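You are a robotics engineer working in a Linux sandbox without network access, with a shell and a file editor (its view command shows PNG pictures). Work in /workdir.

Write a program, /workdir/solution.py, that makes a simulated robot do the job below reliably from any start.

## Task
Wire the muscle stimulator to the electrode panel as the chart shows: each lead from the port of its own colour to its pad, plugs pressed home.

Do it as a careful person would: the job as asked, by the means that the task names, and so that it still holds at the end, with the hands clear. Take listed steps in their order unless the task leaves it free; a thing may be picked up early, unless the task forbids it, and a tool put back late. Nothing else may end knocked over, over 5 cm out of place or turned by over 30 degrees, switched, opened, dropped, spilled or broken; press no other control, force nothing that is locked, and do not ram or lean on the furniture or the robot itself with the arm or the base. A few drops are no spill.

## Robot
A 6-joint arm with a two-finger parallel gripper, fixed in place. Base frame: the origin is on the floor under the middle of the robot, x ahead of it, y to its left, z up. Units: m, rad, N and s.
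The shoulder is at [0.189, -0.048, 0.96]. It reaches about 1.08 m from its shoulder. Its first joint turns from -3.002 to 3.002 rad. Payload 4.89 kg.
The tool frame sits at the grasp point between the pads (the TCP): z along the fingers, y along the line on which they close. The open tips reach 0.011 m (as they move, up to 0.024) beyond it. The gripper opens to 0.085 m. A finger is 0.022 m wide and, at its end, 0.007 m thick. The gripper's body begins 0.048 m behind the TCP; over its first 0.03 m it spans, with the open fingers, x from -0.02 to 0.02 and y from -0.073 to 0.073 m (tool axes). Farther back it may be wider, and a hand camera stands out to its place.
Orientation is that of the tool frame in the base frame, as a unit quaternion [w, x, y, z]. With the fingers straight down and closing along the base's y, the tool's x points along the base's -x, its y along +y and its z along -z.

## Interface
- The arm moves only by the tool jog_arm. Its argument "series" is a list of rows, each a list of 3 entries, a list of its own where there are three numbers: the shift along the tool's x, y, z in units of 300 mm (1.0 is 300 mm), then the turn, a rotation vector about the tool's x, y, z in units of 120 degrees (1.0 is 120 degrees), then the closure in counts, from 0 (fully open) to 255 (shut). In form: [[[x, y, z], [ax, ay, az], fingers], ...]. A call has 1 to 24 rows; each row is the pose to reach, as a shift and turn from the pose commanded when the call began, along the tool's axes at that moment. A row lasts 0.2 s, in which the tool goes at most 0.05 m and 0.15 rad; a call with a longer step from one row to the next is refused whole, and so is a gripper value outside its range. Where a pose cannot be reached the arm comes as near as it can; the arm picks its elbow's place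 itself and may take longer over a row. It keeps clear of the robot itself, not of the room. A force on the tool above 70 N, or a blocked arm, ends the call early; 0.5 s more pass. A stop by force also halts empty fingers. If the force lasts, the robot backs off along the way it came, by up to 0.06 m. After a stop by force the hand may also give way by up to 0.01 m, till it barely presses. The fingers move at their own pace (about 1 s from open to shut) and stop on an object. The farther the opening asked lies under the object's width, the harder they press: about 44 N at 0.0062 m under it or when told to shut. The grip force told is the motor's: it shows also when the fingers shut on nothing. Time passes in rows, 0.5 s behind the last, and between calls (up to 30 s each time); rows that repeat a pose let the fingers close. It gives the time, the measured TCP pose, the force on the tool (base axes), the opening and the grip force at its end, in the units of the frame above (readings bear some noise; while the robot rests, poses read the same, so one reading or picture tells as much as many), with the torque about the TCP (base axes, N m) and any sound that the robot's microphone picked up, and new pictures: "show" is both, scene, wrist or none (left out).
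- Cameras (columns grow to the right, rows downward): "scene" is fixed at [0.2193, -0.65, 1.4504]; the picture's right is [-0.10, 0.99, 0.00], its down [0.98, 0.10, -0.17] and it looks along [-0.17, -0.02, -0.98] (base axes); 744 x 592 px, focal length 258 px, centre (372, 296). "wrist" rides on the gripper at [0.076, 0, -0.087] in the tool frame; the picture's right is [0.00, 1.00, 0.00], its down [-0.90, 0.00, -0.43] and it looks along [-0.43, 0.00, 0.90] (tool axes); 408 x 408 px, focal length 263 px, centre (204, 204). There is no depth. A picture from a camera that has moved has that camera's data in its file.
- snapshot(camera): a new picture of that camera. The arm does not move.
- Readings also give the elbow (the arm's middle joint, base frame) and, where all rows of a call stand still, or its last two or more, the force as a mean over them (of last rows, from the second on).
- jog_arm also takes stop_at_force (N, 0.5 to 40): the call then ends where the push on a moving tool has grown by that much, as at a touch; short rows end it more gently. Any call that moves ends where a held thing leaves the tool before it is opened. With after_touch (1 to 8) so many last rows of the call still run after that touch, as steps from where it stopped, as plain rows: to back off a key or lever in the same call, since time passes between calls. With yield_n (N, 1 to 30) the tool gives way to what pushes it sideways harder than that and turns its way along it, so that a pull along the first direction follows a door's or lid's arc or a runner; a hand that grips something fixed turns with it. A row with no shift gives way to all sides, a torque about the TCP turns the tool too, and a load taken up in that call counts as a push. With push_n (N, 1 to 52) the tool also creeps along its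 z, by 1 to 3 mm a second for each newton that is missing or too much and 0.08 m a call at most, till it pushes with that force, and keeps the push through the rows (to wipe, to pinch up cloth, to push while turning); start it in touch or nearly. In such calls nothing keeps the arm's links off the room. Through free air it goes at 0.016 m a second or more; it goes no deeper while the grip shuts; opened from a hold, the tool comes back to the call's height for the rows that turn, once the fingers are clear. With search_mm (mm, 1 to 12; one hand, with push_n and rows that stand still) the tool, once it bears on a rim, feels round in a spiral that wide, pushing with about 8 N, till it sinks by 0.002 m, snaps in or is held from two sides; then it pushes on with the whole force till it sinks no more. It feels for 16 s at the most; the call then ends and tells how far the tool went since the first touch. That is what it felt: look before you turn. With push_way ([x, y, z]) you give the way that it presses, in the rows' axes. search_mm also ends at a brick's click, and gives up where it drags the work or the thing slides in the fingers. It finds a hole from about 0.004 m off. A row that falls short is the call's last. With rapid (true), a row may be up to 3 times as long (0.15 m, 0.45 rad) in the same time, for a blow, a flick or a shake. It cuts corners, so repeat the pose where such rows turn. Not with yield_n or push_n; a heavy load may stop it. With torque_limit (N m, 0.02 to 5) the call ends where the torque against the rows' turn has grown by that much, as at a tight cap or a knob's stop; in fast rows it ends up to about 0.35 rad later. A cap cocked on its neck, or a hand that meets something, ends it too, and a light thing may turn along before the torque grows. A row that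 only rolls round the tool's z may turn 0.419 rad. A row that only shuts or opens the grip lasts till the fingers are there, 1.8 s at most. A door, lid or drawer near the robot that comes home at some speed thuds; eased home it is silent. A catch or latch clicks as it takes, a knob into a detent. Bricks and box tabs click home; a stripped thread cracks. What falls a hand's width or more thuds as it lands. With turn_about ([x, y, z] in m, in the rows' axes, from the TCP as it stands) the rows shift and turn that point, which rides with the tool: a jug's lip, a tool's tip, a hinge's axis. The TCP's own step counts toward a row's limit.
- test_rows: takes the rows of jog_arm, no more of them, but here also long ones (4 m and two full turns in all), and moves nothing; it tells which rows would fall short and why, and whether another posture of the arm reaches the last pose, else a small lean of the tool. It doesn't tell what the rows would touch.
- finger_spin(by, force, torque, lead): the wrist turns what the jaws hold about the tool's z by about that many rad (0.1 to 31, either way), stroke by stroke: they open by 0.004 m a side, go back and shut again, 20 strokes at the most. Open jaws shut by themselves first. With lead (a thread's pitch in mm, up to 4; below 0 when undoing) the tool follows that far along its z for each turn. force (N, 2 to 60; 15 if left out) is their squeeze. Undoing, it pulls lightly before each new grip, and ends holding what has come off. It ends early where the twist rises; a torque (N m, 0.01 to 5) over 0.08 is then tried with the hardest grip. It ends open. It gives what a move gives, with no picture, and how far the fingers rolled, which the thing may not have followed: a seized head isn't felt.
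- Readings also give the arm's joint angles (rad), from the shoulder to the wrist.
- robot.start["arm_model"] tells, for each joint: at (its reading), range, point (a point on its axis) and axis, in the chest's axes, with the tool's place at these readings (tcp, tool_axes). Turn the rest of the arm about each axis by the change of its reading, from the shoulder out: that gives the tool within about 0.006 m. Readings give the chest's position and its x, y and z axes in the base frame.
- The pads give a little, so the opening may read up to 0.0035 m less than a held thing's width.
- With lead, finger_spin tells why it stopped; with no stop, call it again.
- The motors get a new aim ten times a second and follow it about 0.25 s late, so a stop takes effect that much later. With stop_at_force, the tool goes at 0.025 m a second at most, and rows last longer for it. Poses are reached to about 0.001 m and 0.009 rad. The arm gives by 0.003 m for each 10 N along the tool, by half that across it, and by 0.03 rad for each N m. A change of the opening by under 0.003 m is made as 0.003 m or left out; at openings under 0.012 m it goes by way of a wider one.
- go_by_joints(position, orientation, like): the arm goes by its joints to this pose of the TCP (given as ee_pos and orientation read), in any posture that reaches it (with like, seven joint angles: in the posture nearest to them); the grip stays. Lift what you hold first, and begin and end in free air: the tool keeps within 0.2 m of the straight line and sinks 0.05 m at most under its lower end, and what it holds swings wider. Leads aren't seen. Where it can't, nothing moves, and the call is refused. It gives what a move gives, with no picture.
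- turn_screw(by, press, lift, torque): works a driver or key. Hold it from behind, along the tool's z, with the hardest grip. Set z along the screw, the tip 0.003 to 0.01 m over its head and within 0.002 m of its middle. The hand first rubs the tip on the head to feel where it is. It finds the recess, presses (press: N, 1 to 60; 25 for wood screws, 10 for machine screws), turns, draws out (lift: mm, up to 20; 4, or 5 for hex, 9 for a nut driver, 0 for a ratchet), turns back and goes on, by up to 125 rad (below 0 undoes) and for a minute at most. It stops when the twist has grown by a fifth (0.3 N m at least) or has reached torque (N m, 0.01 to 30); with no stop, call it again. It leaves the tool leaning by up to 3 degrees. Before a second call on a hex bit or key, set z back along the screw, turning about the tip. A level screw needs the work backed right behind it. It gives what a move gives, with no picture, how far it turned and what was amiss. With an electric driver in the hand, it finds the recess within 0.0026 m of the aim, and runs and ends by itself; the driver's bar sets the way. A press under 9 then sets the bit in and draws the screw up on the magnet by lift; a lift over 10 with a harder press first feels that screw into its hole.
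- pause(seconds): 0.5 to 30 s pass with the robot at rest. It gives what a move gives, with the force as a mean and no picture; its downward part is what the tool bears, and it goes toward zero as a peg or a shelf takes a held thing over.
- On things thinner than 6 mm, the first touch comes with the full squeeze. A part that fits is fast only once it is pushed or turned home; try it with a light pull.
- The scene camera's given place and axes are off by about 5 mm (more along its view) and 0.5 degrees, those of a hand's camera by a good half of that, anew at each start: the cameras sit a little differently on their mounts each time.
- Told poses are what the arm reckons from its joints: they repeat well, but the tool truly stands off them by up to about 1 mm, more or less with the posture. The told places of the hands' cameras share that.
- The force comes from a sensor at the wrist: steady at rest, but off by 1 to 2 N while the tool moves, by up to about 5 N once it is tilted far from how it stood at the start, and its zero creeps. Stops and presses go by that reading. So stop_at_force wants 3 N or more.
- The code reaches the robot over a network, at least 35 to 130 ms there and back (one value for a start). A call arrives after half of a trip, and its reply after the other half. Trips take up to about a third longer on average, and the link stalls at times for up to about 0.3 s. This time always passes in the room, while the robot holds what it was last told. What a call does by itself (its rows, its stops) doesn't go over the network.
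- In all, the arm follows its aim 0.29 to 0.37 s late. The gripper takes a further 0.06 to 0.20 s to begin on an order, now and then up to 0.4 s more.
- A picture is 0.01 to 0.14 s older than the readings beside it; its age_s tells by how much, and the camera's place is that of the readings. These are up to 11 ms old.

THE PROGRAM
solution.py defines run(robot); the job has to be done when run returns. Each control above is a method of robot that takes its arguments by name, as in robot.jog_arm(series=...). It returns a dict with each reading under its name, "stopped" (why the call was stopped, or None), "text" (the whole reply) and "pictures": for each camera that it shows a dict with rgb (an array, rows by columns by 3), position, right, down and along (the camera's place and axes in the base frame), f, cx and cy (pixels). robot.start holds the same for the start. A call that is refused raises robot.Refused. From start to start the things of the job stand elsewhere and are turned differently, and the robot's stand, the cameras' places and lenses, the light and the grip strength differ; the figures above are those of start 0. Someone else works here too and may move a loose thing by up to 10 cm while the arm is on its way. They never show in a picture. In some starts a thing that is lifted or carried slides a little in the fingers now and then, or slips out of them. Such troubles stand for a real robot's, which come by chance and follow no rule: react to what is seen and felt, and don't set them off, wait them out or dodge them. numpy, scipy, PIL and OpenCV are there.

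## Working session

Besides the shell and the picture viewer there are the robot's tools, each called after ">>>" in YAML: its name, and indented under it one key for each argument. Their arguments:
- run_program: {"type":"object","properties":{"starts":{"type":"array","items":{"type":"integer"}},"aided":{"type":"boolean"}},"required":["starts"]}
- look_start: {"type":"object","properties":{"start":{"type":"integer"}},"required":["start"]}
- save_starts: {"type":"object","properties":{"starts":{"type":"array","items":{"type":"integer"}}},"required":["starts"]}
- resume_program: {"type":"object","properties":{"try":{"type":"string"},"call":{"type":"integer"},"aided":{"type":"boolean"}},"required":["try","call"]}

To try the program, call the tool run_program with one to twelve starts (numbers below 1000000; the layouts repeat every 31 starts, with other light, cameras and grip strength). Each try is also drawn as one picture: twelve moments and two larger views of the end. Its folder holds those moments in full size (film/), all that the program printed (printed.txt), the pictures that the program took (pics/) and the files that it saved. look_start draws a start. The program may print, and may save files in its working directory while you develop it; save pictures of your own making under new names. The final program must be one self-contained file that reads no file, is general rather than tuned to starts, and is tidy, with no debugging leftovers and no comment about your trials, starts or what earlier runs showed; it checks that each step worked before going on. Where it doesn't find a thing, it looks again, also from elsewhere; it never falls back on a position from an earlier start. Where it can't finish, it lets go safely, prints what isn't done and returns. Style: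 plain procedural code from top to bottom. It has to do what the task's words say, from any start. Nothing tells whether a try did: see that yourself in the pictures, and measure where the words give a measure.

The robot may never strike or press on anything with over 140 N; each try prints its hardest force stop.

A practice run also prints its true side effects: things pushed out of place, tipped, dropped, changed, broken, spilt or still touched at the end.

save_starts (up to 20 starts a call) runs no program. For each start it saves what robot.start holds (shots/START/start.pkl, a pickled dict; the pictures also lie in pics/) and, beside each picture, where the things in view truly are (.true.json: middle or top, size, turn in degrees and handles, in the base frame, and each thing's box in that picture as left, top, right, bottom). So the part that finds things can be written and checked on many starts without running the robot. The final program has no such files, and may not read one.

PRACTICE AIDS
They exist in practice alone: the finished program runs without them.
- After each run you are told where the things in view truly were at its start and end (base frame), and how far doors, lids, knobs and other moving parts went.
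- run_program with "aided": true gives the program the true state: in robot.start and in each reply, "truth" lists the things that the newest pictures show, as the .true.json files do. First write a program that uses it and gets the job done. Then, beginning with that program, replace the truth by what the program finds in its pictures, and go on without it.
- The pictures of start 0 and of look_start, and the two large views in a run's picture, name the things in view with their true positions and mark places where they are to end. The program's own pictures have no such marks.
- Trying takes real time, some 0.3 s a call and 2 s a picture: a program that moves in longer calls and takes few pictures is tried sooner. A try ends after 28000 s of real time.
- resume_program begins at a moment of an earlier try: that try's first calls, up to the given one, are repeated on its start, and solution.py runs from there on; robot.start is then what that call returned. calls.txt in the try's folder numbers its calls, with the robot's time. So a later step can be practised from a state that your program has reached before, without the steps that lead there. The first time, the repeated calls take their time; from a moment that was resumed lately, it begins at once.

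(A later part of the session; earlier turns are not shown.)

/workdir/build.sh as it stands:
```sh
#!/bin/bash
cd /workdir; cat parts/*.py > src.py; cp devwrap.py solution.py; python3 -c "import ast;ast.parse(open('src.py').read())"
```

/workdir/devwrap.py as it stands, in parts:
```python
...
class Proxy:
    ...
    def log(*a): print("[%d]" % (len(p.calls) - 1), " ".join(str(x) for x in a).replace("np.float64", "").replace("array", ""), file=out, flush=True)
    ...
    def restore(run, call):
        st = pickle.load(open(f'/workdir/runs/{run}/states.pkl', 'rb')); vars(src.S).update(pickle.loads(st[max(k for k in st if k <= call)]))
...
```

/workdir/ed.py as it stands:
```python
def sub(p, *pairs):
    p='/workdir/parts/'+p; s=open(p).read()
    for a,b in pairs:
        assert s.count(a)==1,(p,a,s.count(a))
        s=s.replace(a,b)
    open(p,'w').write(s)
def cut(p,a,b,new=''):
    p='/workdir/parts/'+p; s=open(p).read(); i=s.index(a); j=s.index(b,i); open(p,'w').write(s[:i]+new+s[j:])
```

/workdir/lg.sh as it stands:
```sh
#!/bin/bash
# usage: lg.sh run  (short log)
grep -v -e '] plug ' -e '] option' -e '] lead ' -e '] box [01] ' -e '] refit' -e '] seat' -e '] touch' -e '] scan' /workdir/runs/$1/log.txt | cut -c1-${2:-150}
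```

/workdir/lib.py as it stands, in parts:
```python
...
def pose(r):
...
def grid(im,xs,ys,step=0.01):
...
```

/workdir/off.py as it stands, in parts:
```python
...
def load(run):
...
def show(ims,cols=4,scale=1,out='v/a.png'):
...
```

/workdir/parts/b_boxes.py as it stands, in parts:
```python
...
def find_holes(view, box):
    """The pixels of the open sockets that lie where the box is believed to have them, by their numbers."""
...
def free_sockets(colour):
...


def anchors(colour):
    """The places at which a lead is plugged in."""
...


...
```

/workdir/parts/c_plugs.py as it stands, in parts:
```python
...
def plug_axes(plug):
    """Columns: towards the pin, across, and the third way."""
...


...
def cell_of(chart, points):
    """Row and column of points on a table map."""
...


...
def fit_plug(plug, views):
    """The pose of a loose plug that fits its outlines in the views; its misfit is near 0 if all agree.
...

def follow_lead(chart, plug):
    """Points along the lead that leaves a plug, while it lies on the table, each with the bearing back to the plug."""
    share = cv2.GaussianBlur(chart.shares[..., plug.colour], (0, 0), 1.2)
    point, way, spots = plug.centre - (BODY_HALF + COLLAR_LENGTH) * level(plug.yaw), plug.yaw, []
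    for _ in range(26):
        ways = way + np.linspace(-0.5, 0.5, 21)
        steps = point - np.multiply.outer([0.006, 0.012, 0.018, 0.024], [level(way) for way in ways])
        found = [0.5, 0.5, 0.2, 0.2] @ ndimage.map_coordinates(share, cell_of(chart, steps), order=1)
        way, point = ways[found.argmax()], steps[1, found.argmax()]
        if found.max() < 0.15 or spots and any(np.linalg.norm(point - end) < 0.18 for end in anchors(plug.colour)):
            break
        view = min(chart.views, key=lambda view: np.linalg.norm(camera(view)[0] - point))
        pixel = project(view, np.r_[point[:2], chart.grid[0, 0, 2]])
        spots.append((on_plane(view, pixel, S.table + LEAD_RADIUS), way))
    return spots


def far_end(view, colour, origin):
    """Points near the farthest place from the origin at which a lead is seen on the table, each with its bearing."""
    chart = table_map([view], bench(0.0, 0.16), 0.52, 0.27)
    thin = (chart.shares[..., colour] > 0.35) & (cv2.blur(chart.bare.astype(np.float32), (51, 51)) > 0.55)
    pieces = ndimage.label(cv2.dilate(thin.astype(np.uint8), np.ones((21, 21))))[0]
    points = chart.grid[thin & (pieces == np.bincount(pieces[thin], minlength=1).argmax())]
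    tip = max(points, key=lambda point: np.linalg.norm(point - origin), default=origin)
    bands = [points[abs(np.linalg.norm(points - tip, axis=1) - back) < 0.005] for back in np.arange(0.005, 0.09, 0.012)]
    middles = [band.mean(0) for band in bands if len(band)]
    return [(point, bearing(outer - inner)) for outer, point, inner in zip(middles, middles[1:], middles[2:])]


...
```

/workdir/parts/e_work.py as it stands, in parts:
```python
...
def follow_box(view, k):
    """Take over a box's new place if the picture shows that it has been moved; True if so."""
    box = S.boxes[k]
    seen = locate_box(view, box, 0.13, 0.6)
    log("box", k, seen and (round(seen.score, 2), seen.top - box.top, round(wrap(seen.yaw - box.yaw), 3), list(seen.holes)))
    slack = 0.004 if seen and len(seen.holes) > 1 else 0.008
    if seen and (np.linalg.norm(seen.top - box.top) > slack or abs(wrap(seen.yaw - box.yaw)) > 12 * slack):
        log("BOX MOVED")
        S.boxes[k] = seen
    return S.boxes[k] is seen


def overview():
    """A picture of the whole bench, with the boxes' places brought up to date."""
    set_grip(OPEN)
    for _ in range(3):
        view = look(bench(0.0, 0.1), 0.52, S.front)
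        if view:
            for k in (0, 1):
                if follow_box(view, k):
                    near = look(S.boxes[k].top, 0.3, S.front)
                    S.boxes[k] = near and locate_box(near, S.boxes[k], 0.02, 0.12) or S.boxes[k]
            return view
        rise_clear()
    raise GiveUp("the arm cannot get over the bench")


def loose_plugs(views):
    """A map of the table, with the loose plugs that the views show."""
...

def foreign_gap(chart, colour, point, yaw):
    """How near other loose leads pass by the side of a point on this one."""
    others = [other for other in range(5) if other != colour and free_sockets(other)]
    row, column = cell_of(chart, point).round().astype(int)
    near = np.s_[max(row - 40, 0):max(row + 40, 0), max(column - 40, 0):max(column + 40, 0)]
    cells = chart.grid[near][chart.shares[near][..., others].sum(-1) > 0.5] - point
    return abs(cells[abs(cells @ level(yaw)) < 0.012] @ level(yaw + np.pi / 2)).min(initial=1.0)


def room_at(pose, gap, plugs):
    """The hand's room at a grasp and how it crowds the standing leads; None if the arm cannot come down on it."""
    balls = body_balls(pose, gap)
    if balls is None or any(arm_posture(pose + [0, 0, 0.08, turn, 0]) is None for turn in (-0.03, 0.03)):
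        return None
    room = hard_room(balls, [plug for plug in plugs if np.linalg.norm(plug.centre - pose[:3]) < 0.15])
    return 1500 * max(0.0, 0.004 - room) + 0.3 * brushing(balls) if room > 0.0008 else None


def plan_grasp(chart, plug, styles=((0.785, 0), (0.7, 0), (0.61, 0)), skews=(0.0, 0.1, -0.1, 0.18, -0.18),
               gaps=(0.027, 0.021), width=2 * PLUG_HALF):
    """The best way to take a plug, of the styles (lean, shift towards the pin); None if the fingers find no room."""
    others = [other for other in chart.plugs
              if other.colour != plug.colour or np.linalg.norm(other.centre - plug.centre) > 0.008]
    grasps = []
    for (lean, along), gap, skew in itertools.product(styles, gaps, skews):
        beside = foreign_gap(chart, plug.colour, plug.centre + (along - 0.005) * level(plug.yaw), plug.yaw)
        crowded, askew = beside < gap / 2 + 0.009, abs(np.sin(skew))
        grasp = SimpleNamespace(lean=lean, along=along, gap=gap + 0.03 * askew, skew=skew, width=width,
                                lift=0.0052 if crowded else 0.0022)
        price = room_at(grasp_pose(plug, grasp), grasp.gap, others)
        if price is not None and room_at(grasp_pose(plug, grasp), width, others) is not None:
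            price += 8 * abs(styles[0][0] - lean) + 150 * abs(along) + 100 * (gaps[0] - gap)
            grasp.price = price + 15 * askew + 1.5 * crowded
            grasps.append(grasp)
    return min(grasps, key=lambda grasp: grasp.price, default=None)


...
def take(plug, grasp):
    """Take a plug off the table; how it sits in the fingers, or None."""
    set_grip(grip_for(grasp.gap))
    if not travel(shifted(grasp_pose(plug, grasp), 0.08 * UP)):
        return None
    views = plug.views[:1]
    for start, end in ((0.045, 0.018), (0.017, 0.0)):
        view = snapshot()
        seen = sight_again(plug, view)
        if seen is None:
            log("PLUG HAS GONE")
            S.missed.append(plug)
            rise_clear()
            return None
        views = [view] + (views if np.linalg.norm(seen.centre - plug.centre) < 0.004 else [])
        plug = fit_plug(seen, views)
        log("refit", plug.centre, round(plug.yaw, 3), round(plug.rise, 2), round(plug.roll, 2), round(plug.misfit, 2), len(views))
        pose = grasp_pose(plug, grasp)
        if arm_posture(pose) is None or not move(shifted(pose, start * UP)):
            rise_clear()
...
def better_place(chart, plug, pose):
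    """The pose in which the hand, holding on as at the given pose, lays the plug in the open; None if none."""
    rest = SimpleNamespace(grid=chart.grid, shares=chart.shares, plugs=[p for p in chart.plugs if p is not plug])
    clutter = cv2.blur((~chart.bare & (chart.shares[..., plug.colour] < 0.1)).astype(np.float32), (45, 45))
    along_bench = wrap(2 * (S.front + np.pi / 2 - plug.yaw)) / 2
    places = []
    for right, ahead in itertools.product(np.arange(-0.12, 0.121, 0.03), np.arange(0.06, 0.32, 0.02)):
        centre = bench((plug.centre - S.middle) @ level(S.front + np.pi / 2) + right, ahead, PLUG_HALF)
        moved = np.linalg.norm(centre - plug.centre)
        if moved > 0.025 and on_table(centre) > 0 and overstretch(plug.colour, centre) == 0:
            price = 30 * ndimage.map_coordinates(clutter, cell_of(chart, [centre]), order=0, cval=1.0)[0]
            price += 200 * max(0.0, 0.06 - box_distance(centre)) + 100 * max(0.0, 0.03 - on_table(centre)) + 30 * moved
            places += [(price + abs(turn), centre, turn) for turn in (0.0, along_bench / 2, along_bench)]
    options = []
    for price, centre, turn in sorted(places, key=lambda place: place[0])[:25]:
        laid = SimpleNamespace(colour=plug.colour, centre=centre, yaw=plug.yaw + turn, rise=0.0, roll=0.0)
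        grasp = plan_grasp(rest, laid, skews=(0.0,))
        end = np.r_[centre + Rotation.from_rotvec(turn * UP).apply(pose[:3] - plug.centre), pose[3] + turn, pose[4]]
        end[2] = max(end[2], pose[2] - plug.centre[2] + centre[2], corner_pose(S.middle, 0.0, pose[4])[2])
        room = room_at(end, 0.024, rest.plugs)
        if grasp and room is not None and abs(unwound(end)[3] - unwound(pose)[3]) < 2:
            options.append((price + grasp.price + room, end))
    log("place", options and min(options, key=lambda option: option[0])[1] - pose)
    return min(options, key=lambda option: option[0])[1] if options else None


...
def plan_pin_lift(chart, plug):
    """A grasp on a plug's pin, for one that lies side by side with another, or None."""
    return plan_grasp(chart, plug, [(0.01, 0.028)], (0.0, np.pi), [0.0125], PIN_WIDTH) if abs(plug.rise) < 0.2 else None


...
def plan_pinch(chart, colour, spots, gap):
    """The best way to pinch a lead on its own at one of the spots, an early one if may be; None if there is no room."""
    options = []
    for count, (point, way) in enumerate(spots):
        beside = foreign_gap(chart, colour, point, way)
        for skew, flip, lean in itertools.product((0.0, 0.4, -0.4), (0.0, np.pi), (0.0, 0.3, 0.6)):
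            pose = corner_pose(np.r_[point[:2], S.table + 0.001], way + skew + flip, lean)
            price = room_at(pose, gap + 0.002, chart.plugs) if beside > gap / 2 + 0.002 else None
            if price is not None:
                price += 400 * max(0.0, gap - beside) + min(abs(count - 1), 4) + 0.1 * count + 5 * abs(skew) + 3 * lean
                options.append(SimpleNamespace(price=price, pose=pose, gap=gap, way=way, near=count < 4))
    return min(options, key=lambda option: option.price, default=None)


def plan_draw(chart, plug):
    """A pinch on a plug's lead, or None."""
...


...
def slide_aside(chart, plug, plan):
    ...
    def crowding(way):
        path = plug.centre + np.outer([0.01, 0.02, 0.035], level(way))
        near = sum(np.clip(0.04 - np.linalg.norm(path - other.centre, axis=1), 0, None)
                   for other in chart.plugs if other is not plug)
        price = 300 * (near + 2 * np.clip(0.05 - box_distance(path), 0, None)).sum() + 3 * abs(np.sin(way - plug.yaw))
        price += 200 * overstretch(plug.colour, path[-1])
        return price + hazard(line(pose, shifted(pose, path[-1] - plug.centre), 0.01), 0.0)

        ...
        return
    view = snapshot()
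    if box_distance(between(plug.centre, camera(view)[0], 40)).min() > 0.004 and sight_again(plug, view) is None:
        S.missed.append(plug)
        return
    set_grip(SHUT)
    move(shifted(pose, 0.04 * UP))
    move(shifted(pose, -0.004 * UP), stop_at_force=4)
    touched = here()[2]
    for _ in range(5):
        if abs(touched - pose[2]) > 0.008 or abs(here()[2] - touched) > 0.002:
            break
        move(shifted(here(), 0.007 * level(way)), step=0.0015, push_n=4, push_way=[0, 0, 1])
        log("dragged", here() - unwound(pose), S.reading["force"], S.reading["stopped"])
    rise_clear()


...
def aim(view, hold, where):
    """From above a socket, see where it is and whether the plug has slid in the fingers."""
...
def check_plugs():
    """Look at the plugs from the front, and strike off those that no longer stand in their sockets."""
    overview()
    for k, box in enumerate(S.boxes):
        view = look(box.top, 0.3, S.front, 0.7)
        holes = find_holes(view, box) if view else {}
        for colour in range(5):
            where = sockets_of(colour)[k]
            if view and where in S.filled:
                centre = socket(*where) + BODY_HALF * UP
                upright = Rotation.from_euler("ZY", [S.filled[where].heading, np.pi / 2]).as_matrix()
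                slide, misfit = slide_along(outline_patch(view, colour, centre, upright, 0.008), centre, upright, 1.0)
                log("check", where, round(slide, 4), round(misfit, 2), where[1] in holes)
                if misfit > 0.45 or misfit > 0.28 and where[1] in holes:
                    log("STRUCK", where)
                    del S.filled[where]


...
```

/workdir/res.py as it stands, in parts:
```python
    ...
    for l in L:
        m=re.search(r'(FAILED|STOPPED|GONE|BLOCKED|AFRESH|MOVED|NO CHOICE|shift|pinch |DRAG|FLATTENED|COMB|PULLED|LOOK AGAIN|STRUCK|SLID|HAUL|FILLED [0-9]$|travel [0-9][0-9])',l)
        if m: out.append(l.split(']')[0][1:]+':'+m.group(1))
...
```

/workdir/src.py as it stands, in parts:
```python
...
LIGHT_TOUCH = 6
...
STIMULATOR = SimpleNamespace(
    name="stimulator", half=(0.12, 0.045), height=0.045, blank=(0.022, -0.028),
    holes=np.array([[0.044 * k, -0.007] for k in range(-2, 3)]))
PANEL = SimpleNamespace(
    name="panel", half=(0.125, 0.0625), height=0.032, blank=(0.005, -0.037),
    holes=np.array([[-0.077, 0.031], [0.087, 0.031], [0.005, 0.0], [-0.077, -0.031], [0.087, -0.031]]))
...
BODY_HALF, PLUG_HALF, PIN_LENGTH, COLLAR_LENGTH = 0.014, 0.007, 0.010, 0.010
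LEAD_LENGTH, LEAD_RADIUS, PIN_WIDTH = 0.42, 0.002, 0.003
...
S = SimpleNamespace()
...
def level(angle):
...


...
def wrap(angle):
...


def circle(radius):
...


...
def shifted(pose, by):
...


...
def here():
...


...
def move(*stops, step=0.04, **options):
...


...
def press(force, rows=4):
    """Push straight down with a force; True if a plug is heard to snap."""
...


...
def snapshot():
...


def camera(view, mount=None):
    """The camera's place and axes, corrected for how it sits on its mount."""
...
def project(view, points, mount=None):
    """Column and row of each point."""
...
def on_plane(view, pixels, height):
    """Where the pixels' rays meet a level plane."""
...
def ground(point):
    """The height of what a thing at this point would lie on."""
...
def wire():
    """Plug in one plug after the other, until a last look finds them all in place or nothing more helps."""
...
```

View /workdir/v/a.png

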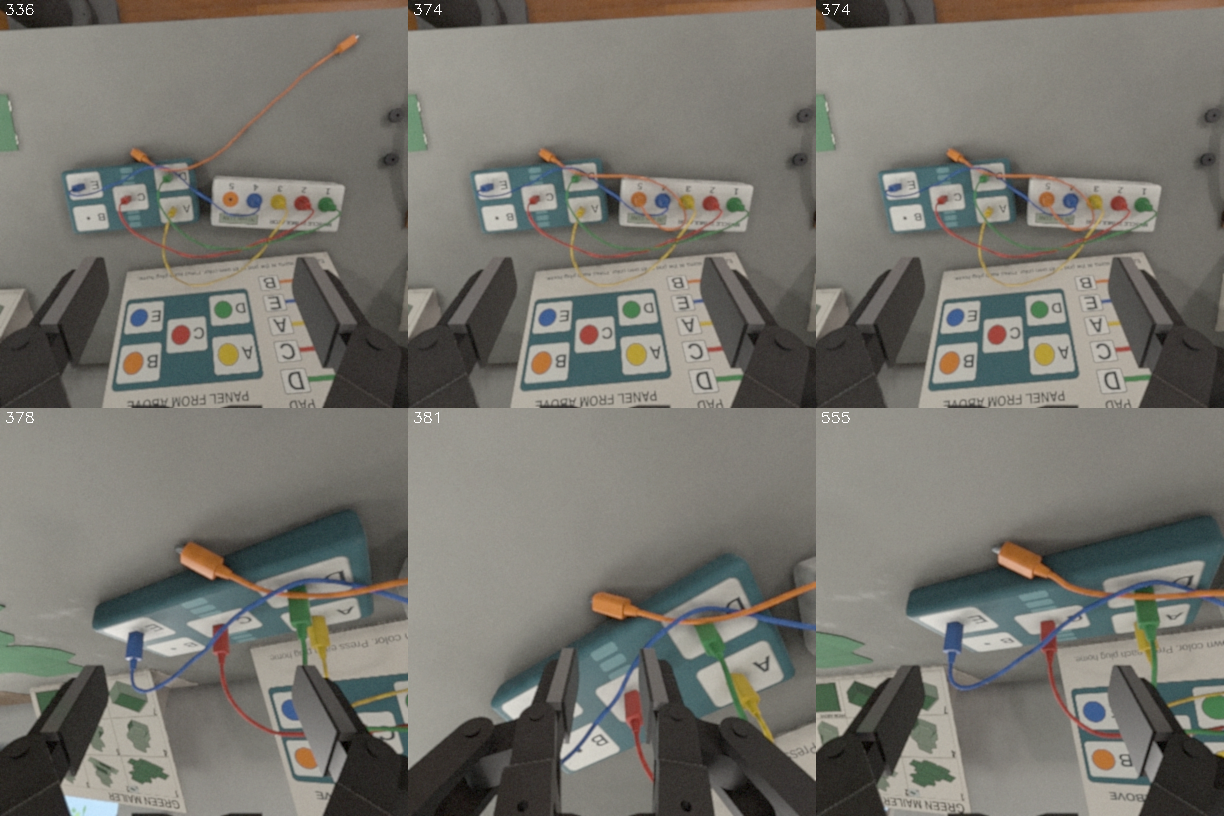

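```bash
cd /workdir && python3 - <<'E'
from ed import *
cut('c_plugs.py', 'def follow_lead(chart, plug):', 'def far_end', '''def seen_at(chart, point, height):
    """Where a point appears on another level, to the camera from which the map has it."""
    view = min(chart.views, key=lambda view: np.linalg.norm(camera(view)[0] - point))
    return on_plane(view, project(view, point), height)


def follow_lead(chart, plug):
    """Points along the lead that leaves a plug, on the table or on a box, each with the bearing back to the plug."""
    share = cv2.GaussianBlur(chart.shares[..., plug.colour], (0, 0), 1.2)
    root = plug.centre - (BODY_HALF + COLLAR_LENGTH) * plug_axes(plug)[:, 0]
    point, way, spots = seen_at(chart, root, S.table + PLUG_HALF), plug.yaw, []
    for _ in range(16 if anchors(plug.colour) else 26):
        ways = way + np.linspace(-0.5, 0.5, 21)
        steps = point - np.multiply.outer([0.006, 0.012, 0.018, 0.024], [level(way) for way in ways])
        found = [0.5, 0.5, 0.2, 0.2] @ ndimage.map_coordinates(share, cell_of(chart, steps), order=1)
        way, point = ways[found.argmax()], steps[1, found.argmax()]
        if found.max() < 0.15 or any(np.linalg.norm(point - anchor) < 0.08 for anchor in anchors(plug.colour)):
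            break
        floor = max(ground(seen_at(chart, point, box.top[2])) for box in S.boxes)
        spots.append((seen_at(chart, point, floor + LEAD_RADIUS), way))
    return spots


''')
cut('e_work.py', 'def foreign_gap(', 'def room_at', '''def foreign_gap(chart, others, point, yaw):
    """How near the leads of these other colours pass by the side of a point on a lead."""
    point = seen_at(chart, point, S.table + PLUG_HALF)
    row, column = cell_of(chart, point).round().astype(int)
    near = np.s_[max(row - 40, 0):max(row + 40, 0), max(column - 40, 0):max(column + 40, 0)]
    cells = chart.grid[near][chart.shares[near][..., others].sum(-1) > 0.5] - point
    return abs(cells[abs(cells @ level(yaw)) < 0.012] @ level(yaw + np.pi / 2)).min(initial=1.0)


''')
sub('e_work.py',
 ("""    grasps = []
    for (lean, along), gap, skew in itertools.product(styles, gaps, skews):
        beside = foreign_gap(chart, plug.colour, plug.centre""", """    loose = [colour for colour in range(5) if colour != plug.colour and free_sockets(colour)]
    grasps = []
    for (lean, along), gap, skew in itertools.product(styles, gaps, skews):
        beside = foreign_gap(chart, loose, plug.centre"""),
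 ("beside = foreign_gap(chart, colour, point, way)", "beside = foreign_gap(chart, [other for other in range(5) if other != colour], point, way)"),
 ("np.r_[point[:2], S.table + 0.001], way + skew + flip", "np.r_[point[:2], ground(point) + 0.001], way + skew + flip"),
 ("rest = SimpleNamespace(grid=chart.grid, shares=chart.shares, plugs=[p for p in chart.plugs if p is not plug])",
  "rest = SimpleNamespace(**{**vars(chart), \"plugs\": [other for other in chart.plugs if other is not plug]})"),
)
E
./build.sh; python3 - <<'E'
import sys; sys.path.insert(0,'/workdir')
from off import *
run='038_start141'
calls,V=load(run); st=pickle.load(open(f'/workdir/runs/{run}/states.pkl','rb')); k0=max(k for k in st if k<=376); s=pickle.loads(st[k0]); vars(S).update(s); S.shifts=Counter()
print(k0)
for b,k in zip(S.boxes,(STIMULATOR,PANEL)): b.kind=k
views=[V[i] for i in V if k0<i<=376]
ch=loose_plugs(views); p=ch.plugs[0]
vars(p).update(vars(fit_plug(p,[V[378]]+p.views[:2]))); print(p.centre,p.yaw,p.rise)
sp=follow_lead(ch,p)
for pt,w in sp: print(pt,round(w,2),round(foreign_gap(ch,[0,1,2,3],pt,w),4))
print(plan_draw(ch,p))
v=views[-1]; im=v.rgb.copy()
c=project(v,p.centre).astype(int); im=cv2.resize(im,None,fx=4,fy=4,interpolation=cv2.INTER_CUBIC)
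for pt,w in sp: cv2.circle(im,tuple(((project(v,pt)+0.5)*4).astype(int)),3,(255,255,255),-1)
show([im[max(0,4*c[1]-250):4*c[1]+450,max(0,4*c[0]-300):4*c[0]+700]],1,1)
E
```

```text
371
   plug [(4, array([ 0.4259, -0.5129,  0.7522]), np.float64(8.91), np.float64(-0.32), np.float64(-0.19), np.float64(0.12))]
[ 0.4267 -0.5129  0.7541] 8.896103402212141 -0.5342897387151789
[ 0.4532 -0.5289  0.774 ] 8.85 0.0001
[ 0.4624 -0.535   0.774 ] 8.85 0.0001
[ 0.472  -0.5405  0.774 ] 8.9 0.0
[ 0.482  -0.5451  0.774 ] 9.0 0.0009
[ 0.4922 -0.5492  0.774 ] 9.05 0.0016
[ 0.5029 -0.5517  0.774 ] 9.2 0.0008
[ 0.5138 -0.5531  0.774 ] 9.3 0.0016
[ 0.5248 -0.5545  0.774 ] 9.3 0.0072
None
```

View /workdir/v/a.png

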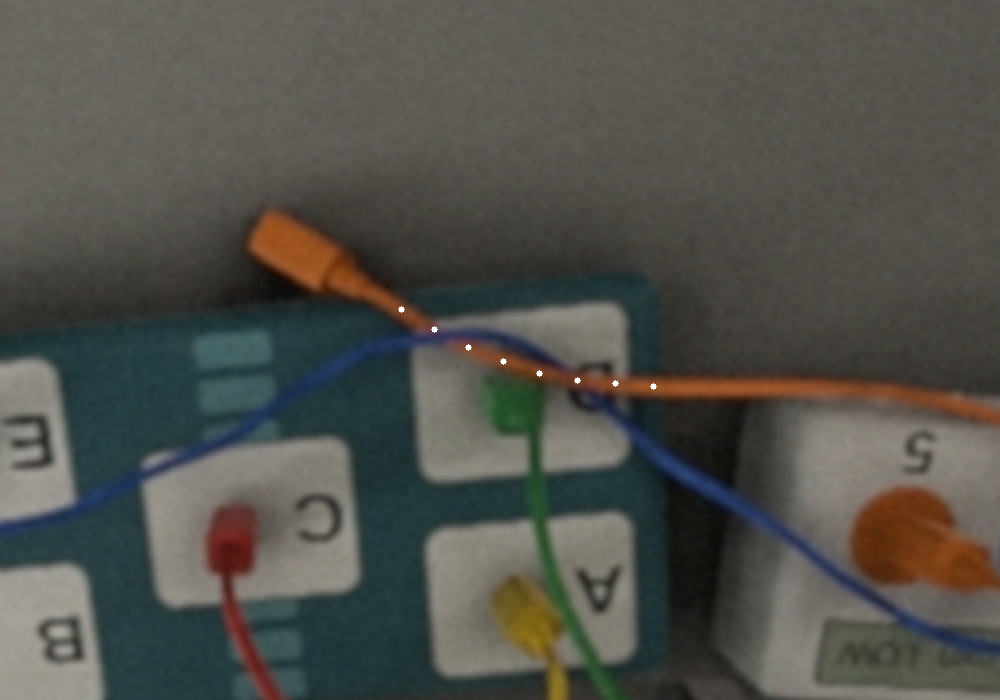

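```bash
cd /workdir && python3 - <<'E'
from ed import *
sub('e_work.py',
("""    touched = here()[2]
    for _ in range(5):
        if abs(touched - pose[2]) > 0.008 or abs(here()[2] - touched) > 0.002:
            break
        move(shifted(here(), 0.007 * level(way)), step=0.0015, push_n=4, push_way=[0, 0, 1])
""", """    if here()[2] < pose[2] + 0.008:
        press(8, rows=6)
    pressed = here()[2]
    log("pressed", round(pressed - pose[2], 4), S.reading["force"], round(wrap(way - plug.yaw), 2))
    for _ in range(7):
        if abs(pressed - pose[2]) > 0.01 or abs(here()[2] - pressed) > 0.003:
            break
        move(shifted(here(), 0.007 * level(way)), step=0.0015, push_n=8, push_way=[0, 0, 1])
        log("DBG", [(t['centre'], t.get('tilt')) for t in S.robot.snapshot(camera="wrist")["truth"] if t['name'] == 'orange plug'])
"""),
("path = plug.centre + np.outer([0.01, 0.02, 0.035], level(way))", "path = plug.centre + np.outer([0.015, 0.03, 0.05], level(way))"))
E
./build.sh; echo 'restore("038_start141", 371); MOST_ROUNDS=4; wire(); log("FILLED", len(S.filled))' > exp_on.py
```

```text
(no output)
```

>>> resume_program:
  try: "038_start141"
  call: 371
  aided: true

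```text
start 141: the program ran to its end; ended at 733 s after 70 calls; force stops 0; side effects: none; picture: runs/039_start141/film.png
truly, at the start (base frame, m): blue lead middle [0.633, -0.366, 0.744]; blue plug middle [0.855, -0.422, 0.747], turned 111.0 degrees; blue plug middle [0.413, -0.337, 0.747], turned 130.0 degrees; yellow lead middle [0.616, -0.367, 0.744]; yellow plug middle [0.846, -0.379, 0.747], turned -91.0 degrees; yellow plug middle [0.386, -0.373, 0.747], turned 112.0 degrees; green lead middle [0.533, -0.392, 0.744]; green plug middle [0.765, -0.388, 0.747], turned -175.0 degrees; green plug middle [0.302, -0.391, 0.747], turned 177.0 degrees; orange lead middle [0.615, -0.377, 0.744]; orange plug middle [0.841, -0.331, 0.747], turned 122.0 degrees; orange plug middle [0.389, -0.428, 0.747], turned -81.0 degrees; red lead middle [0.521, -0.445, 0.743]; red plug middle [0.752, -0.457, 0.747], turned 171.0 degrees; red plug middle [0.289, -0.432, 0.747], turned -169.0 degrees; green mailer left outer wall middle [0.095, -0.441, 0.741], turned to -0.0 degrees (shut 90.0, open 0.0)
truly, at the end (base frame, m): blue lead middle [0.486, -0.573, 0.804]; blue plug middle [0.638, -0.604, 0.799], turned -92.0 degrees; blue plug middle [0.32, -0.564, 0.786], turned 89.0 degrees; yellow lead middle [0.564, -0.684, 0.837]; yellow plug middle [0.682, -0.61, 0.799], turned -93.0 degrees; yellow plug middle [0.487, -0.618, 0.786], turned 52.0 degrees; green lead middle [0.602, -0.632, 0.852]; green plug middle [0.769, -0.619, 0.799], turned -93.0 degrees; green plug middle [0.483, -0.556, 0.787], turned -1.0 degrees; orange lead middle [0.594, -0.588, 0.808]; orange plug middle [0.594, -0.6, 0.799], turned -104.0 degrees; orange plug middle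 [0.44, -0.511, 0.753], turned 57.0 degrees; red lead middle [0.555, -0.644, 0.853]; red plug middle [0.726, -0.614, 0.799], turned -93.0 degrees; red plug middle [0.404, -0.591, 0.786], turned 87.0 degrees; back electrode panel middle [0.408, -0.591, 0.756], turned -177.0 degrees
truly, parts that move: green mailer left outer wall turns from 90 (shut) to 0 (open) degrees: -0 at the start, -0 to -0 on the way, -0 at the end; green mailer left lid wing turns from 90 (shut) to 0 (open) degrees: 0 at the start, 0 to 0 on the way, 0 at the end
```

```bash
cd /workdir && ./lg.sh 039_start141 220 | grep -v "check\|None$" ; grep dragged runs/039_start141/log.txt
```

```text
[7] TILT [ 0.4261 -0.5134  0.7536] -0.36 (([ 0.4266, -0.5133,  0.754 ]), (-0.53), (-0.23), (0.16))
[7] means 4 plan_slide 11.7
[7] shift 4 plan_slide namespace(price=(11.670622462452018), pose=([ 0.4306, -0.5064,  0.785 , 13.6076,  0.    ]))
[14] pressed 0.0013 [-1.2, 1.1, 6.9] -0.81
[16] DBG [([0.594, -0.6, 0.799], 0), ([0.431, -0.509, 0.752], 65)]
[24] TILT [ 0.4272 -0.5124  0.7537] -0.46 (([ 0.4275, -0.5121,  0.7537]), (-0.51), (-0.26), (0.15))
[24] means 4 plan_slide 11.5
[24] shift 4 plan_slide namespace(price=(11.480232551144477), pose=([ 0.4311, -0.5049,  0.7847, 13.6667,  0.    ]))
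[31] pressed -0.0009 [-0.9, -0.1, 6.8] -0.87
[33] DBG [([0.594, -0.6, 0.799], 0), ([0.434, -0.511, 0.752], 65)]
[35] DBG [([0.594, -0.6, 0.799], 0), ([0.435, -0.511, 0.753], 61)]
[43] TILT [ 0.4332 -0.5127  0.7514] -0.25 (([ 0.4339, -0.5122,  0.7532]), (-0.47), (-0.24), (0.17))
[43] means 4 plan_slide 11.5
[43] shift 4 plan_slide namespace(price=(11.542890363100652), pose=([ 0.4383, -0.5055,  0.7842, 13.5546,  0.    ]))
[50] pressed 0.0011 [-1.2, 1.5, 7.5] -0.76
[52] DBG [([0.594, -0.6, 0.799], 0), ([0.438, -0.511, 0.752], 65)]
[60] TILT [ 0.4354 -0.5127  0.7519] -0.21 (([ 0.436 , -0.5125,  0.7533]), (-0.47), (-0.24), (0.17))
[60] means 4 plan_slide 11.5
[60] shift 4 plan_slide namespace(price=(11.548661801922043), pose=([ 0.4398, -0.5055,  0.7843, 13.6327,  0.    ]))
[67] pressed -0.0 [-1.1, 1.0, 7.1] -0.84
[69] DBG [([0.594, -0.6, 0.799], 0), ([0.442, -0.511, 0.752], 64)]
[70] FILLED 9
[70] real time 93 cpu 10
[16] dragged [-0.002   0.006  -0.0027 -0.0012 -0.0035] [-1.6, -0.6, 5.8] None
[33] dragged [-0.0013  0.0056 -0.0031  0.0025 -0.001 ] [-1.4, -0.7, 6.3] None
[35] dragged [-0.0031  0.013  -0.0066  0.0025  0.001 ] [-1.9, 0.5, 5.9] None
[52] dragged [-0.0015  0.0074 -0.0026  0.0035  0.0037] [-1.9, 0.5, 5.3] None
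[69] dragged [-0.0016  0.0062 -0.0031 -0.0013 -0.0062] [-2.4, -1.9, 5.9] None
```

```bash
cd /workdir && python3 - <<'E'
from ed import *
sub('e_work.py',
("""        log("DBG", [(t['centre'], t.get('tilt')) for t in S.robot.snapshot(camera="wrist")["truth"] if t['name'] == 'orange plug'])
""", ""), ("press(8, rows=6)", "press(LIGHT_TOUCH, rows=6)"), ("push_n=8, push_way", "push_n=LIGHT_TOUCH, push_way"),
("gaps=(0.027, 0.021), width=2 * PLUG_HALF):", "gaps=(0.027, 0.021), width=2 * PLUG_HALF, lifts=(0.0022, 0.0052)):"),
("lift=0.0052 if crowded else 0.0022)", "lift=lifts[1] if crowded else lifts[0])"),
("""    \"\"\"A grasp on a plug's pin, for one that lies side by side with another, or None.\"\"\"
    return plan_grasp(chart, plug, [(0.01, 0.028)], (0.0, np.pi), [0.0125], PIN_WIDTH) if abs(plug.rise) < 0.2 else None
""", """    \"\"\"A grasp on a plug's pin, for one that lies close beside another or a box, or None.\"\"\"
    if not -0.8 < plug.rise < 0.2:
        return None
    styles = [(0.01, 2 * BODY_HALF + PLUG_HALF * abs(np.tan(plug.rise)))]
    skews = (0.0, 0.2, -0.2, np.pi) if plug.rise > -0.2 else (0.0, 0.2, -0.2)
    return plan_grasp(chart, plug, styles, skews, (0.0125, 0.01), PIN_WIDTH, (0.0012, 0.0045))
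"""))
E
./build.sh
```

```text
(no output)
```

>>> resume_program:
  try: "038_start141"
  call: 371
  aided: true

```text
start 141: the program ran to its end; ended at 730 s after 64 calls; force stops 0; side effects: none; picture: runs/040_start141/film.png
truly, at the start (base frame, m): blue lead middle [0.633, -0.366, 0.744]; blue plug middle [0.855, -0.422, 0.747], turned 111.0 degrees; blue plug middle [0.413, -0.337, 0.747], turned 130.0 degrees; yellow lead middle [0.616, -0.367, 0.744]; yellow plug middle [0.846, -0.379, 0.747], turned -91.0 degrees; yellow plug middle [0.386, -0.373, 0.747], turned 112.0 degrees; green lead middle [0.533, -0.392, 0.744]; green plug middle [0.765, -0.388, 0.747], turned -175.0 degrees; green plug middle [0.302, -0.391, 0.747], turned 177.0 degrees; orange lead middle [0.615, -0.377, 0.744]; orange plug middle [0.841, -0.331, 0.747], turned 122.0 degrees; orange plug middle [0.389, -0.428, 0.747], turned -81.0 degrees; red lead middle [0.521, -0.445, 0.743]; red plug middle [0.752, -0.457, 0.747], turned 171.0 degrees; red plug middle [0.289, -0.432, 0.747], turned -169.0 degrees; green mailer left outer wall middle [0.095, -0.441, 0.741], turned to -0.0 degrees (shut 90.0, open 0.0)
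truly, at the end (base frame, m): blue lead middle [0.488, -0.58, 0.809]; blue plug middle [0.638, -0.604, 0.799], turned -92.0 degrees; blue plug middle [0.32, -0.564, 0.786], turned 90.0 degrees; yellow lead middle [0.564, -0.683, 0.837]; yellow plug middle [0.682, -0.61, 0.799], turned -93.0 degrees; yellow plug middle [0.487, -0.617, 0.786], turned 52.0 degrees; green lead middle [0.601, -0.631, 0.852]; green plug middle [0.769, -0.619, 0.799], turned -93.0 degrees; green plug middle [0.483, -0.555, 0.787], turned -1.0 degrees; orange lead middle [0.478, -0.582, 0.82]; orange plug middle [0.594, -0.6, 0.799], turned -104.0 degrees; orange plug middle [0.323, -0.625, 0.786], turned 65.0 degrees; red lead middle [0.555, -0.643, 0.852]; red plug middle [0.726, -0.614, 0.799], turned -93.0 degrees; red plug middle [0.403, -0.591, 0.786], turned 87.0 degrees; back electrode panel middle [0.408, -0.59, 0.756], turned -177.0 degrees
truly, parts that move: green mailer left outer wall turns from 90 (shut) to 0 (open) degrees: -0 at the start, -0 to -0 on the way, -0 at the end; green mailer left inner wall turns from 90 (shut) to 0 (open) degrees: 0 at the start, 0 to 0 on the way, 0 at the end; green mailer left wall top turns from 90 (shut) to 0 (open) degrees: 0 at the start, 0 to 0 on the way, 0 at the end; green mailer left lid wing turns from 90 (shut) to 0 (open) degrees: 0 at the start, 0 to 0 on the way, 0 at the end; green mailer left back ear turns from 90 (shut) to 0 (open) degrees: 0 at the start, 0 to 0 on the way, 0 at the end
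```

```bash
cd /workdir && grep -v "check\|box " runs/040_start141/log.txt | cut -c1-220
```

```text
[5] plug [(4, ([ 0.4264, -0.5133,  0.7515]), (8.9), (-0.25), (-0.16), (0.1))]
[5] option 4 -112.7 None
[5] CHOICE 4 (1, 1) None
[7] TILT [ 0.4264 -0.5133  0.7515] -0.25 (([ 0.4266, -0.513 ,  0.754 ]), (-0.53), (-0.21), (0.15))
[7] means 4 plan_body_lift None
[7] means 4 plan_pin_lift 4.8
[7] means 4 plan_draw None
[7] means 4 plan_slide 11.6
[7] shift 4 plan_pin_lift namespace(lean=0.01, along=(0.032091603744281605), gap=(0.0125), skew=0.0, width=0.003, lift=0.0012, price=(4.81374056164224))
[10] refit [ 0.4265 -0.5133  0.7538] 8.86 -0.52 -0.16 0.15 2
[13] refit [ 0.4266 -0.5134  0.7539] 8.859 -0.52 -0.14 0.15 3
[16] gap 0.0056 39.5 [-1.0, -0.5, 1.7]
[16] seat [-0.0282 -0.      0.011 ] 1.035
[17] place [-0.0013  0.0427 -0.0012  0.4915  0.    ]
[26] plug [(4, ([ 0.4294, -0.4657,  0.7488]), (8.73), (-0.04), (-0.07), (0.1))]
[26] option 4 -112.7 namespace(lean=0.61, along=0, gap=(0.029995002499404844), skew=0.1, width=0.014, lift=0.0022, price=(4.818799679850037))
[26] CHOICE 4 (1, 1) (0.61, (0.03), 0.1, 0.0022, (4.8))
[28] TILT [ 0.4294 -0.4657  0.7488] -0.04 (([ 0.4301, -0.4654,  0.7505]), (-0.26), (-0.46), (0.16))
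[33] refit [ 0.4298 -0.4655  0.7507] 8.723 -0.27 -0.26 0.16 2
[36] refit [ 0.4295 -0.4658  0.7506] 8.731 -0.27 -0.13 0.14 3
[39] gap 0.0136 42.0 [0.7, 1.2, 0.4]
[39] seat [-0.004   0.      0.0241] 0.869
[40] approach 8.7 turn 1.2 run-up 0.0 4
[43] hover [ 0.0003 -0.0003  0.    ] slide 0.0005 0.13 [-0.004   0.      0.0241]
[46] probe 0 0 0.0053 [-1.5, 2.8, 11.6]
[47] pushed 0.0002 True [-1.0, 4.1, 22.8] 0.0136
[52] touch 0.0002 0.0088
[53] collar 0.0072 [-3.2, -1.3, 2.1]
[54] loaded 0.0001 [-1.3, 3.8, 31.6] 0.0072
[55] home 0.0003 [-2.5, -1.2, 6.6] 0.0072
[64] FILLED 10
[64] real time 89 cpu 9
```

```bash
cd /workdir && python3 - <<'E'
import pickle
print(sorted(pickle.load(open('/workdir/runs/038_start126/states.pkl','rb'))))
E
cat > exp_on.py <<'E'
restore("038_start126", 175)
_plug_in = plug_in; _moves = [(0.05, 0.06, 0.2), (-0.03, -0.08, -0.15), (-0.06, 0.02, 0.0), (0.0, 0.02, 0.1)]
def plug_in(hold, where, cables):
    if _moves:
        dx, dy, dt = _moves.pop(0); b = S.boxes[where[0]]
        S.boxes[where[0]] = SimpleNamespace(kind=b.kind, top=b.top + [dx, dy, 0], yaw=b.yaw + dt); log("FAKE", where, dx, dy, dt)
    return _plug_in(hold, where, cables)
MOST_ROUNDS = 9; wire(); log("FILLED", len(S.filled))
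E
```

```text
[30, 68, 99, 138, 171, 209, 242, 280, 314, 353]
```

```bash
cd /workdir && sed -i 's/175)/171)/' exp_on.py
```

```text
(no output)
```

>>> resume_program:
  try: "038_start126"
  call: 171
  aided: true

```text
start 126: the program ran to its end; ended at 803 s after 318 calls; force stops 0; side effects: none; picture: runs/041_start126/film.png
truly, at the start (base frame, m): blue lead middle [0.266, -0.501, 0.743]; blue plug middle [0.262, -0.269, 0.747], turned -67.0 degrees; blue plug middle [0.269, -0.732, 0.747], turned -111.0 degrees; yellow lead middle [0.322, -0.483, 0.743]; yellow plug middle [0.325, -0.251, 0.747], turned -111.0 degrees; yellow plug middle [0.318, -0.714, 0.747], turned -93.0 degrees; green lead middle [0.428, -0.441, 0.744]; green plug middle [0.446, -0.21, 0.747], turned 163.0 degrees; green plug middle [0.405, -0.672, 0.747], turned -26.0 degrees; orange lead middle [0.425, -0.565, 0.743]; orange plug middle [0.445, -0.335, 0.747], turned -86.0 degrees; orange plug middle [0.394, -0.794, 0.747], turned -101.0 degrees; red lead middle [0.416, -0.496, 0.743]; red plug middle [0.397, -0.265, 0.747], turned -178.0 degrees; red plug middle [0.436, -0.726, 0.747], turned -17.0 degrees
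truly, at the end (base frame, m): blue lead middle [0.577, -0.606, 0.823]; blue plug middle [0.552, -0.417, 0.8], turned 2.0 degrees; blue plug middle [0.52, -0.744, 0.787], turned -179.0 degrees; yellow lead middle [0.626, -0.481, 0.81]; yellow plug middle [0.55, -0.372, 0.799], turned 2.0 degrees; yellow plug middle [0.561, -0.574, 0.786], turned -178.0 degrees; green lead middle [0.553, -0.434, 0.843]; green plug middle [0.547, -0.284, 0.799], turned 92.0 degrees; green plug middle [0.5, -0.581, 0.786], turned 93.0 degrees; orange lead middle [0.542, -0.575, 0.802]; orange plug middle [0.554, -0.46, 0.799], turned 93.0 degrees; orange plug middle [0.581, -0.736, 0.786], turned 60.0 degrees; red lead middle [0.504, -0.486, 0.793]; red plug middle [0.548, -0.328, 0.799], turned 2.0 degrees; red plug middle [0.436, -0.685, 0.747], turned 177.0 degrees; muscle stimulator middle [0.558, -0.372, 0.762], turned -88.0 degrees
truly, parts that move: green mailer left inner wall turns from 90 (shut) to 0 (open) degrees: 0 at the start, 0 to 0 on the way, 0 at the end
```

```bash
cd /workdir && grep -E "FAKE|box |BOX|CHOICE|approach|hover|probe|home|FAILED|STOP|FILLED|Error" runs/041_start126/log.txt | cut -c1-200
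```

```text
[3] box 0 (0.82, ([ 0.0002, -0.0002,  0.    ]), (-0.001), [0, 1, 4])
[3] box 1 (0.87, ([-0.0003,  0.0003,  0.    ]), (-0.001), [1, 2, 3])
[9] CHOICE 0 (0, 0) (0.785, (0.027), 0.0, 0.0022, (0.0))
[21] FAKE (0, 0) 0.05 0.06 0.2
[21] approach -6.5 turn 0.0 run-up 0.0 2
[24] box 0 None
[24] hover False slide 0.0015 0.17 [-0.0038  0.      0.0242]
[27] probe 0 0 -0.026 [0.7, -2.2, -2.1]
[29] FAILED
[37] box 0 (0.78, ([-0.0495, -0.0604,  0.    ]), (-0.2), [0, 1, 4])
[37] BOX MOVED
[39] box 1 (0.87, ([ 0.0001, -0.0003,  0.    ]), (-0.002), [1, 2, 3])
[45] CHOICE 4 (0, 4) (0.785, (0.027), 0.0, 0.0022, (0.0))
[58] FAKE (0, 4) -0.03 -0.08 -0.15
[58] approach -3.5 turn 0.0 run-up 0.0 2
[61] box 0 None
[61] hover False slide 0.001 0.13 [-0.0035  0.      0.0245]
[64] probe 0 0 -0.0028 [1.3, 0.8, 14.8]
[72] home -0.0072 [1.0, -2.3, -2.0] 0.009
[74] FAILED
[77] box 0 (0.8, ([0.0305, 0.08  , 0.    ]), (0.15), [0, 1, 4])
[77] BOX MOVED
[79] box 1 (0.83, ([0.0003, 0.0006, 0.    ]), (-0.001), [1, 2, 3])
[85] CHOICE 4 (0, 4) (0.61, (0.021), 0.0, 0.0022, (7.5))
[102] FAKE (0, 4) -0.06 0.02 0.0
[102] approach 14.9 turn 0.0 run-up 0.0 4
[105] box 0 (0.49, ([ 0.0581, -0.0203,  0.    ]), (0.009), [1, 4])
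[105] BOX MOVED
[105] approach 6.4 turn 0.0 run-up 0.0 2
[107] hover [0.0007 0.0002 0.    ] slide 0.0005 0.11 [-0.0011  0.      0.0249]
[110] probe 0 0 0.01 [-0.7, 0.3, 14.3]
[113] probe 3 0 0.0103 [1.3, -0.5, 11.7]
[116] probe -3 0 0.0058 [-2.0, 2.6, 12.3]
[125] home 0.0005 [-1.2, -1.6, 7.1] 0.0077
[130] box 0 (0.78, ([ 0.0017, -0.    ,  0.    ]), (-0.011), [0, 1])
[130] box 1 (0.87, ([0.0002, 0.0002, 0.    ]), (-0.001), [1, 2, 3])
[132] CHOICE 4 (1, 1) None
[149] box 0 (0.78, ([0.0016, 0.0002, 0.    ]), (-0.009), [0, 1])
[149] box 1 (0.87, ([0.    , 0.0004, 0.    ]), (-0.001), [1, 2, 3])
[151] CHOICE 4 (1, 1) (0.785, (0.027), 0.0, 0.0052, (1.5))
[165] FAKE (1, 1) 0.0 0.02 0.1
[165] approach 40.1 turn -0.6 run-up 0.03 2
[168] box 1 (0.65, ([-0.  , -0.02,  0.  ]), (-0.095), [1, 2])
[168] BOX MOVED
[168] approach 41.3 turn -0.6 run-up 0.0 2
[170] hover [-0.0002 -0.0002  0.    ] slide 0.0015 0.11 [-0.0054  0.      0.027 ]
[173] probe 0 0 0.0058 [-0.5, 0.4, 12.5]
[182] home 0.0009 [-0.7, -0.7, 6.0] 0.0077
[187] box 0 (0.79, ([ 0.002 , -0.0002,  0.    ]), (-0.011), [0, 1])
[187] box 1 (0.79, ([0.0005, 0.0001, 0.    ]), (-0.006), [2, 3])
[193] CHOICE 0 (0, 0) (0.785, (0.027), 0.0, 0.0022, (0.0))
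[207] approach -6.5 turn 0.0 run-up 0.0 2
[210] hover [0.0016 0.0004 0.    ] slide 0.001 0.16 [-0.0043  0.      0.0247]
[213] probe 0 0 0.0047 [-1.7, -0.5, 13.1]
[222] home 0.0 [1.4, -1.9, 6.1] 0.0077
[227] box 0 (0.74, ([ 0.0018, -0.0003,  0.    ]), (-0.0), [1])
[227] box 1 (0.79, ([-0.0001, -0.    ,  0.    ]), (-0.006), [2, 3])
[229] CHOICE 0 (1, 3) (0.61, (0.032), 0.18, 0.0052, (7.3))
[246] box 0 (0.74, ([0.0019, 0.0001, 0.    ]), (-0.0), [1])
[246] box 1 (0.79, ([0.0001, 0.0002, 0.    ]), (-0.005), [2, 3])
[248] CHOICE 0 (1, 3) (0.61, (0.027), 0.0, 0.0022, (3.5))
[262] approach 0.2 turn 0.0 run-up 0.0 2
[264] hover [0.0001 0.0005 0.    ] slide 0.001 0.17 [-0.0016  0.      0.025 ]
[267] probe 0 0 0.0068 [3.4, 0.2, 12.8]
[276] home 0.0004 [-0.9, -0.7, 4.9] 0.0077
[281] box 0 (0.75, ([0.0021, 0.0003, 0.    ]), (-0.0), [1])
[281] box 1 (0.76, ([0.    , 0.0005, 0.    ]), (-0.0), [2])
[287] CHOICE 1 (0, 1) (0.61, (0.032), -0.18, 0.0022, (10.0))
[301] approach 3.0 turn 0.0 run-up 0.0 2
[304] hover [0.0014 0.0005 0.    ] slide 0.0015 0.12 [-0.0025  0.      0.0244]
[307] probe 0 0 0.0051 [0.9, 0.2, 13.0]
[316] home 0.0004 [1.8, 0.3, 6.6] 0.007
[318] FILLED 9
```

```bash
cd /workdir && cat runs/03[248]_*/log.txt | grep -c "hover"; grep -B1 -A1 "hover False" runs/03[248]_*/log.txt | cut -c1-170 | grep -v "^--" | head -70
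```

```text
315
runs/032_start103/log.txt-[471] box 1 (0.51, ([0., 0., 0.]), (-0.0), [])
runs/032_start103/log.txt:[471] hover False slide 0.001 0.16 [-0.0037  0.      0.0252]
runs/032_start103/log.txt-[473] swept [ 0.     -0.0003 -0.0007 -0.0065 -0.006 ] [-1.6, 1.8, 1.6] None
runs/034_start119/log.txt-[264] approach 2.4 turn 0.6 run-up 0.055 2
runs/034_start119/log.txt:[267] hover False slide 0.0 0.09 [-0.0037  0.      0.0248]
runs/034_start119/log.txt-[269] swept [ 0.0001  0.0001 -0.     -0.0012  0.002 ] [1.4, 3.1, 1.8] None
runs/038_start123/log.txt-[390] box 1 (0.46, ([0.0003, 0.002 , 0.    ]), (-0.0), [])
runs/038_start123/log.txt:[390] hover False slide 0.0005 0.16 [-0.0023  0.      0.0245]
runs/038_start123/log.txt-[392] swept [-0.0007  0.0003  0.0003 -0.0012 -0.0009] [0.3, 0.7, -2.0] None
runs/038_start142/log.txt-[450] box 1 (0.52, ([0.0001, 0.004 , 0.    ]), (-0.0), [])
runs/038_start142/log.txt:[450] hover False slide 0.0005 0.13 [-0.0021  0.      0.0251]
runs/038_start142/log.txt-[452] swept [-0.0007  0.0005 -0.0011 -0.0008  0.0074] [-0.9, 0.8, 0.4] None
```

```bash
cd /workdir && rm exp_on.py && python3 - <<'E'
from ed import *
sub('e_work.py',
('''"""Take over a box's new place if the picture shows that it has been moved; True if so."""''',
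 '''"""Take over a box's new place if the picture shows that it has been moved; False if it does not show the box."""'''),
("    return S.boxes[k] is seen\n", "    return seen is not None\n"),
("""            for k in (0, 1):
                if follow_box(view, k):
""", """            for k, box in enumerate(S.boxes):
                if follow_box(view, k) and S.boxes[k] is not box:
"""),
("""        view = snapshot()
        if find_holes(view, S.boxes[where[0]]) or not follow_box(view, where[0]):
            break
    hole = aim(view, hold, where)
""", """        view, box = snapshot(), S.boxes[where[0]]
        if not (find_holes(view, box) or follow_box(view, where[0]) or S.tries[hold.colour] > 2):
            log("BOX UNSEEN")
            return False
        if S.boxes[where[0]] is box:
            break
    hole = aim(view, hold, where)
"""))
E
sed -i 's/|STRUCK|/|STRUCK|UNSEEN|/' res.py; ./build.sh
```

```text
(no output)
```

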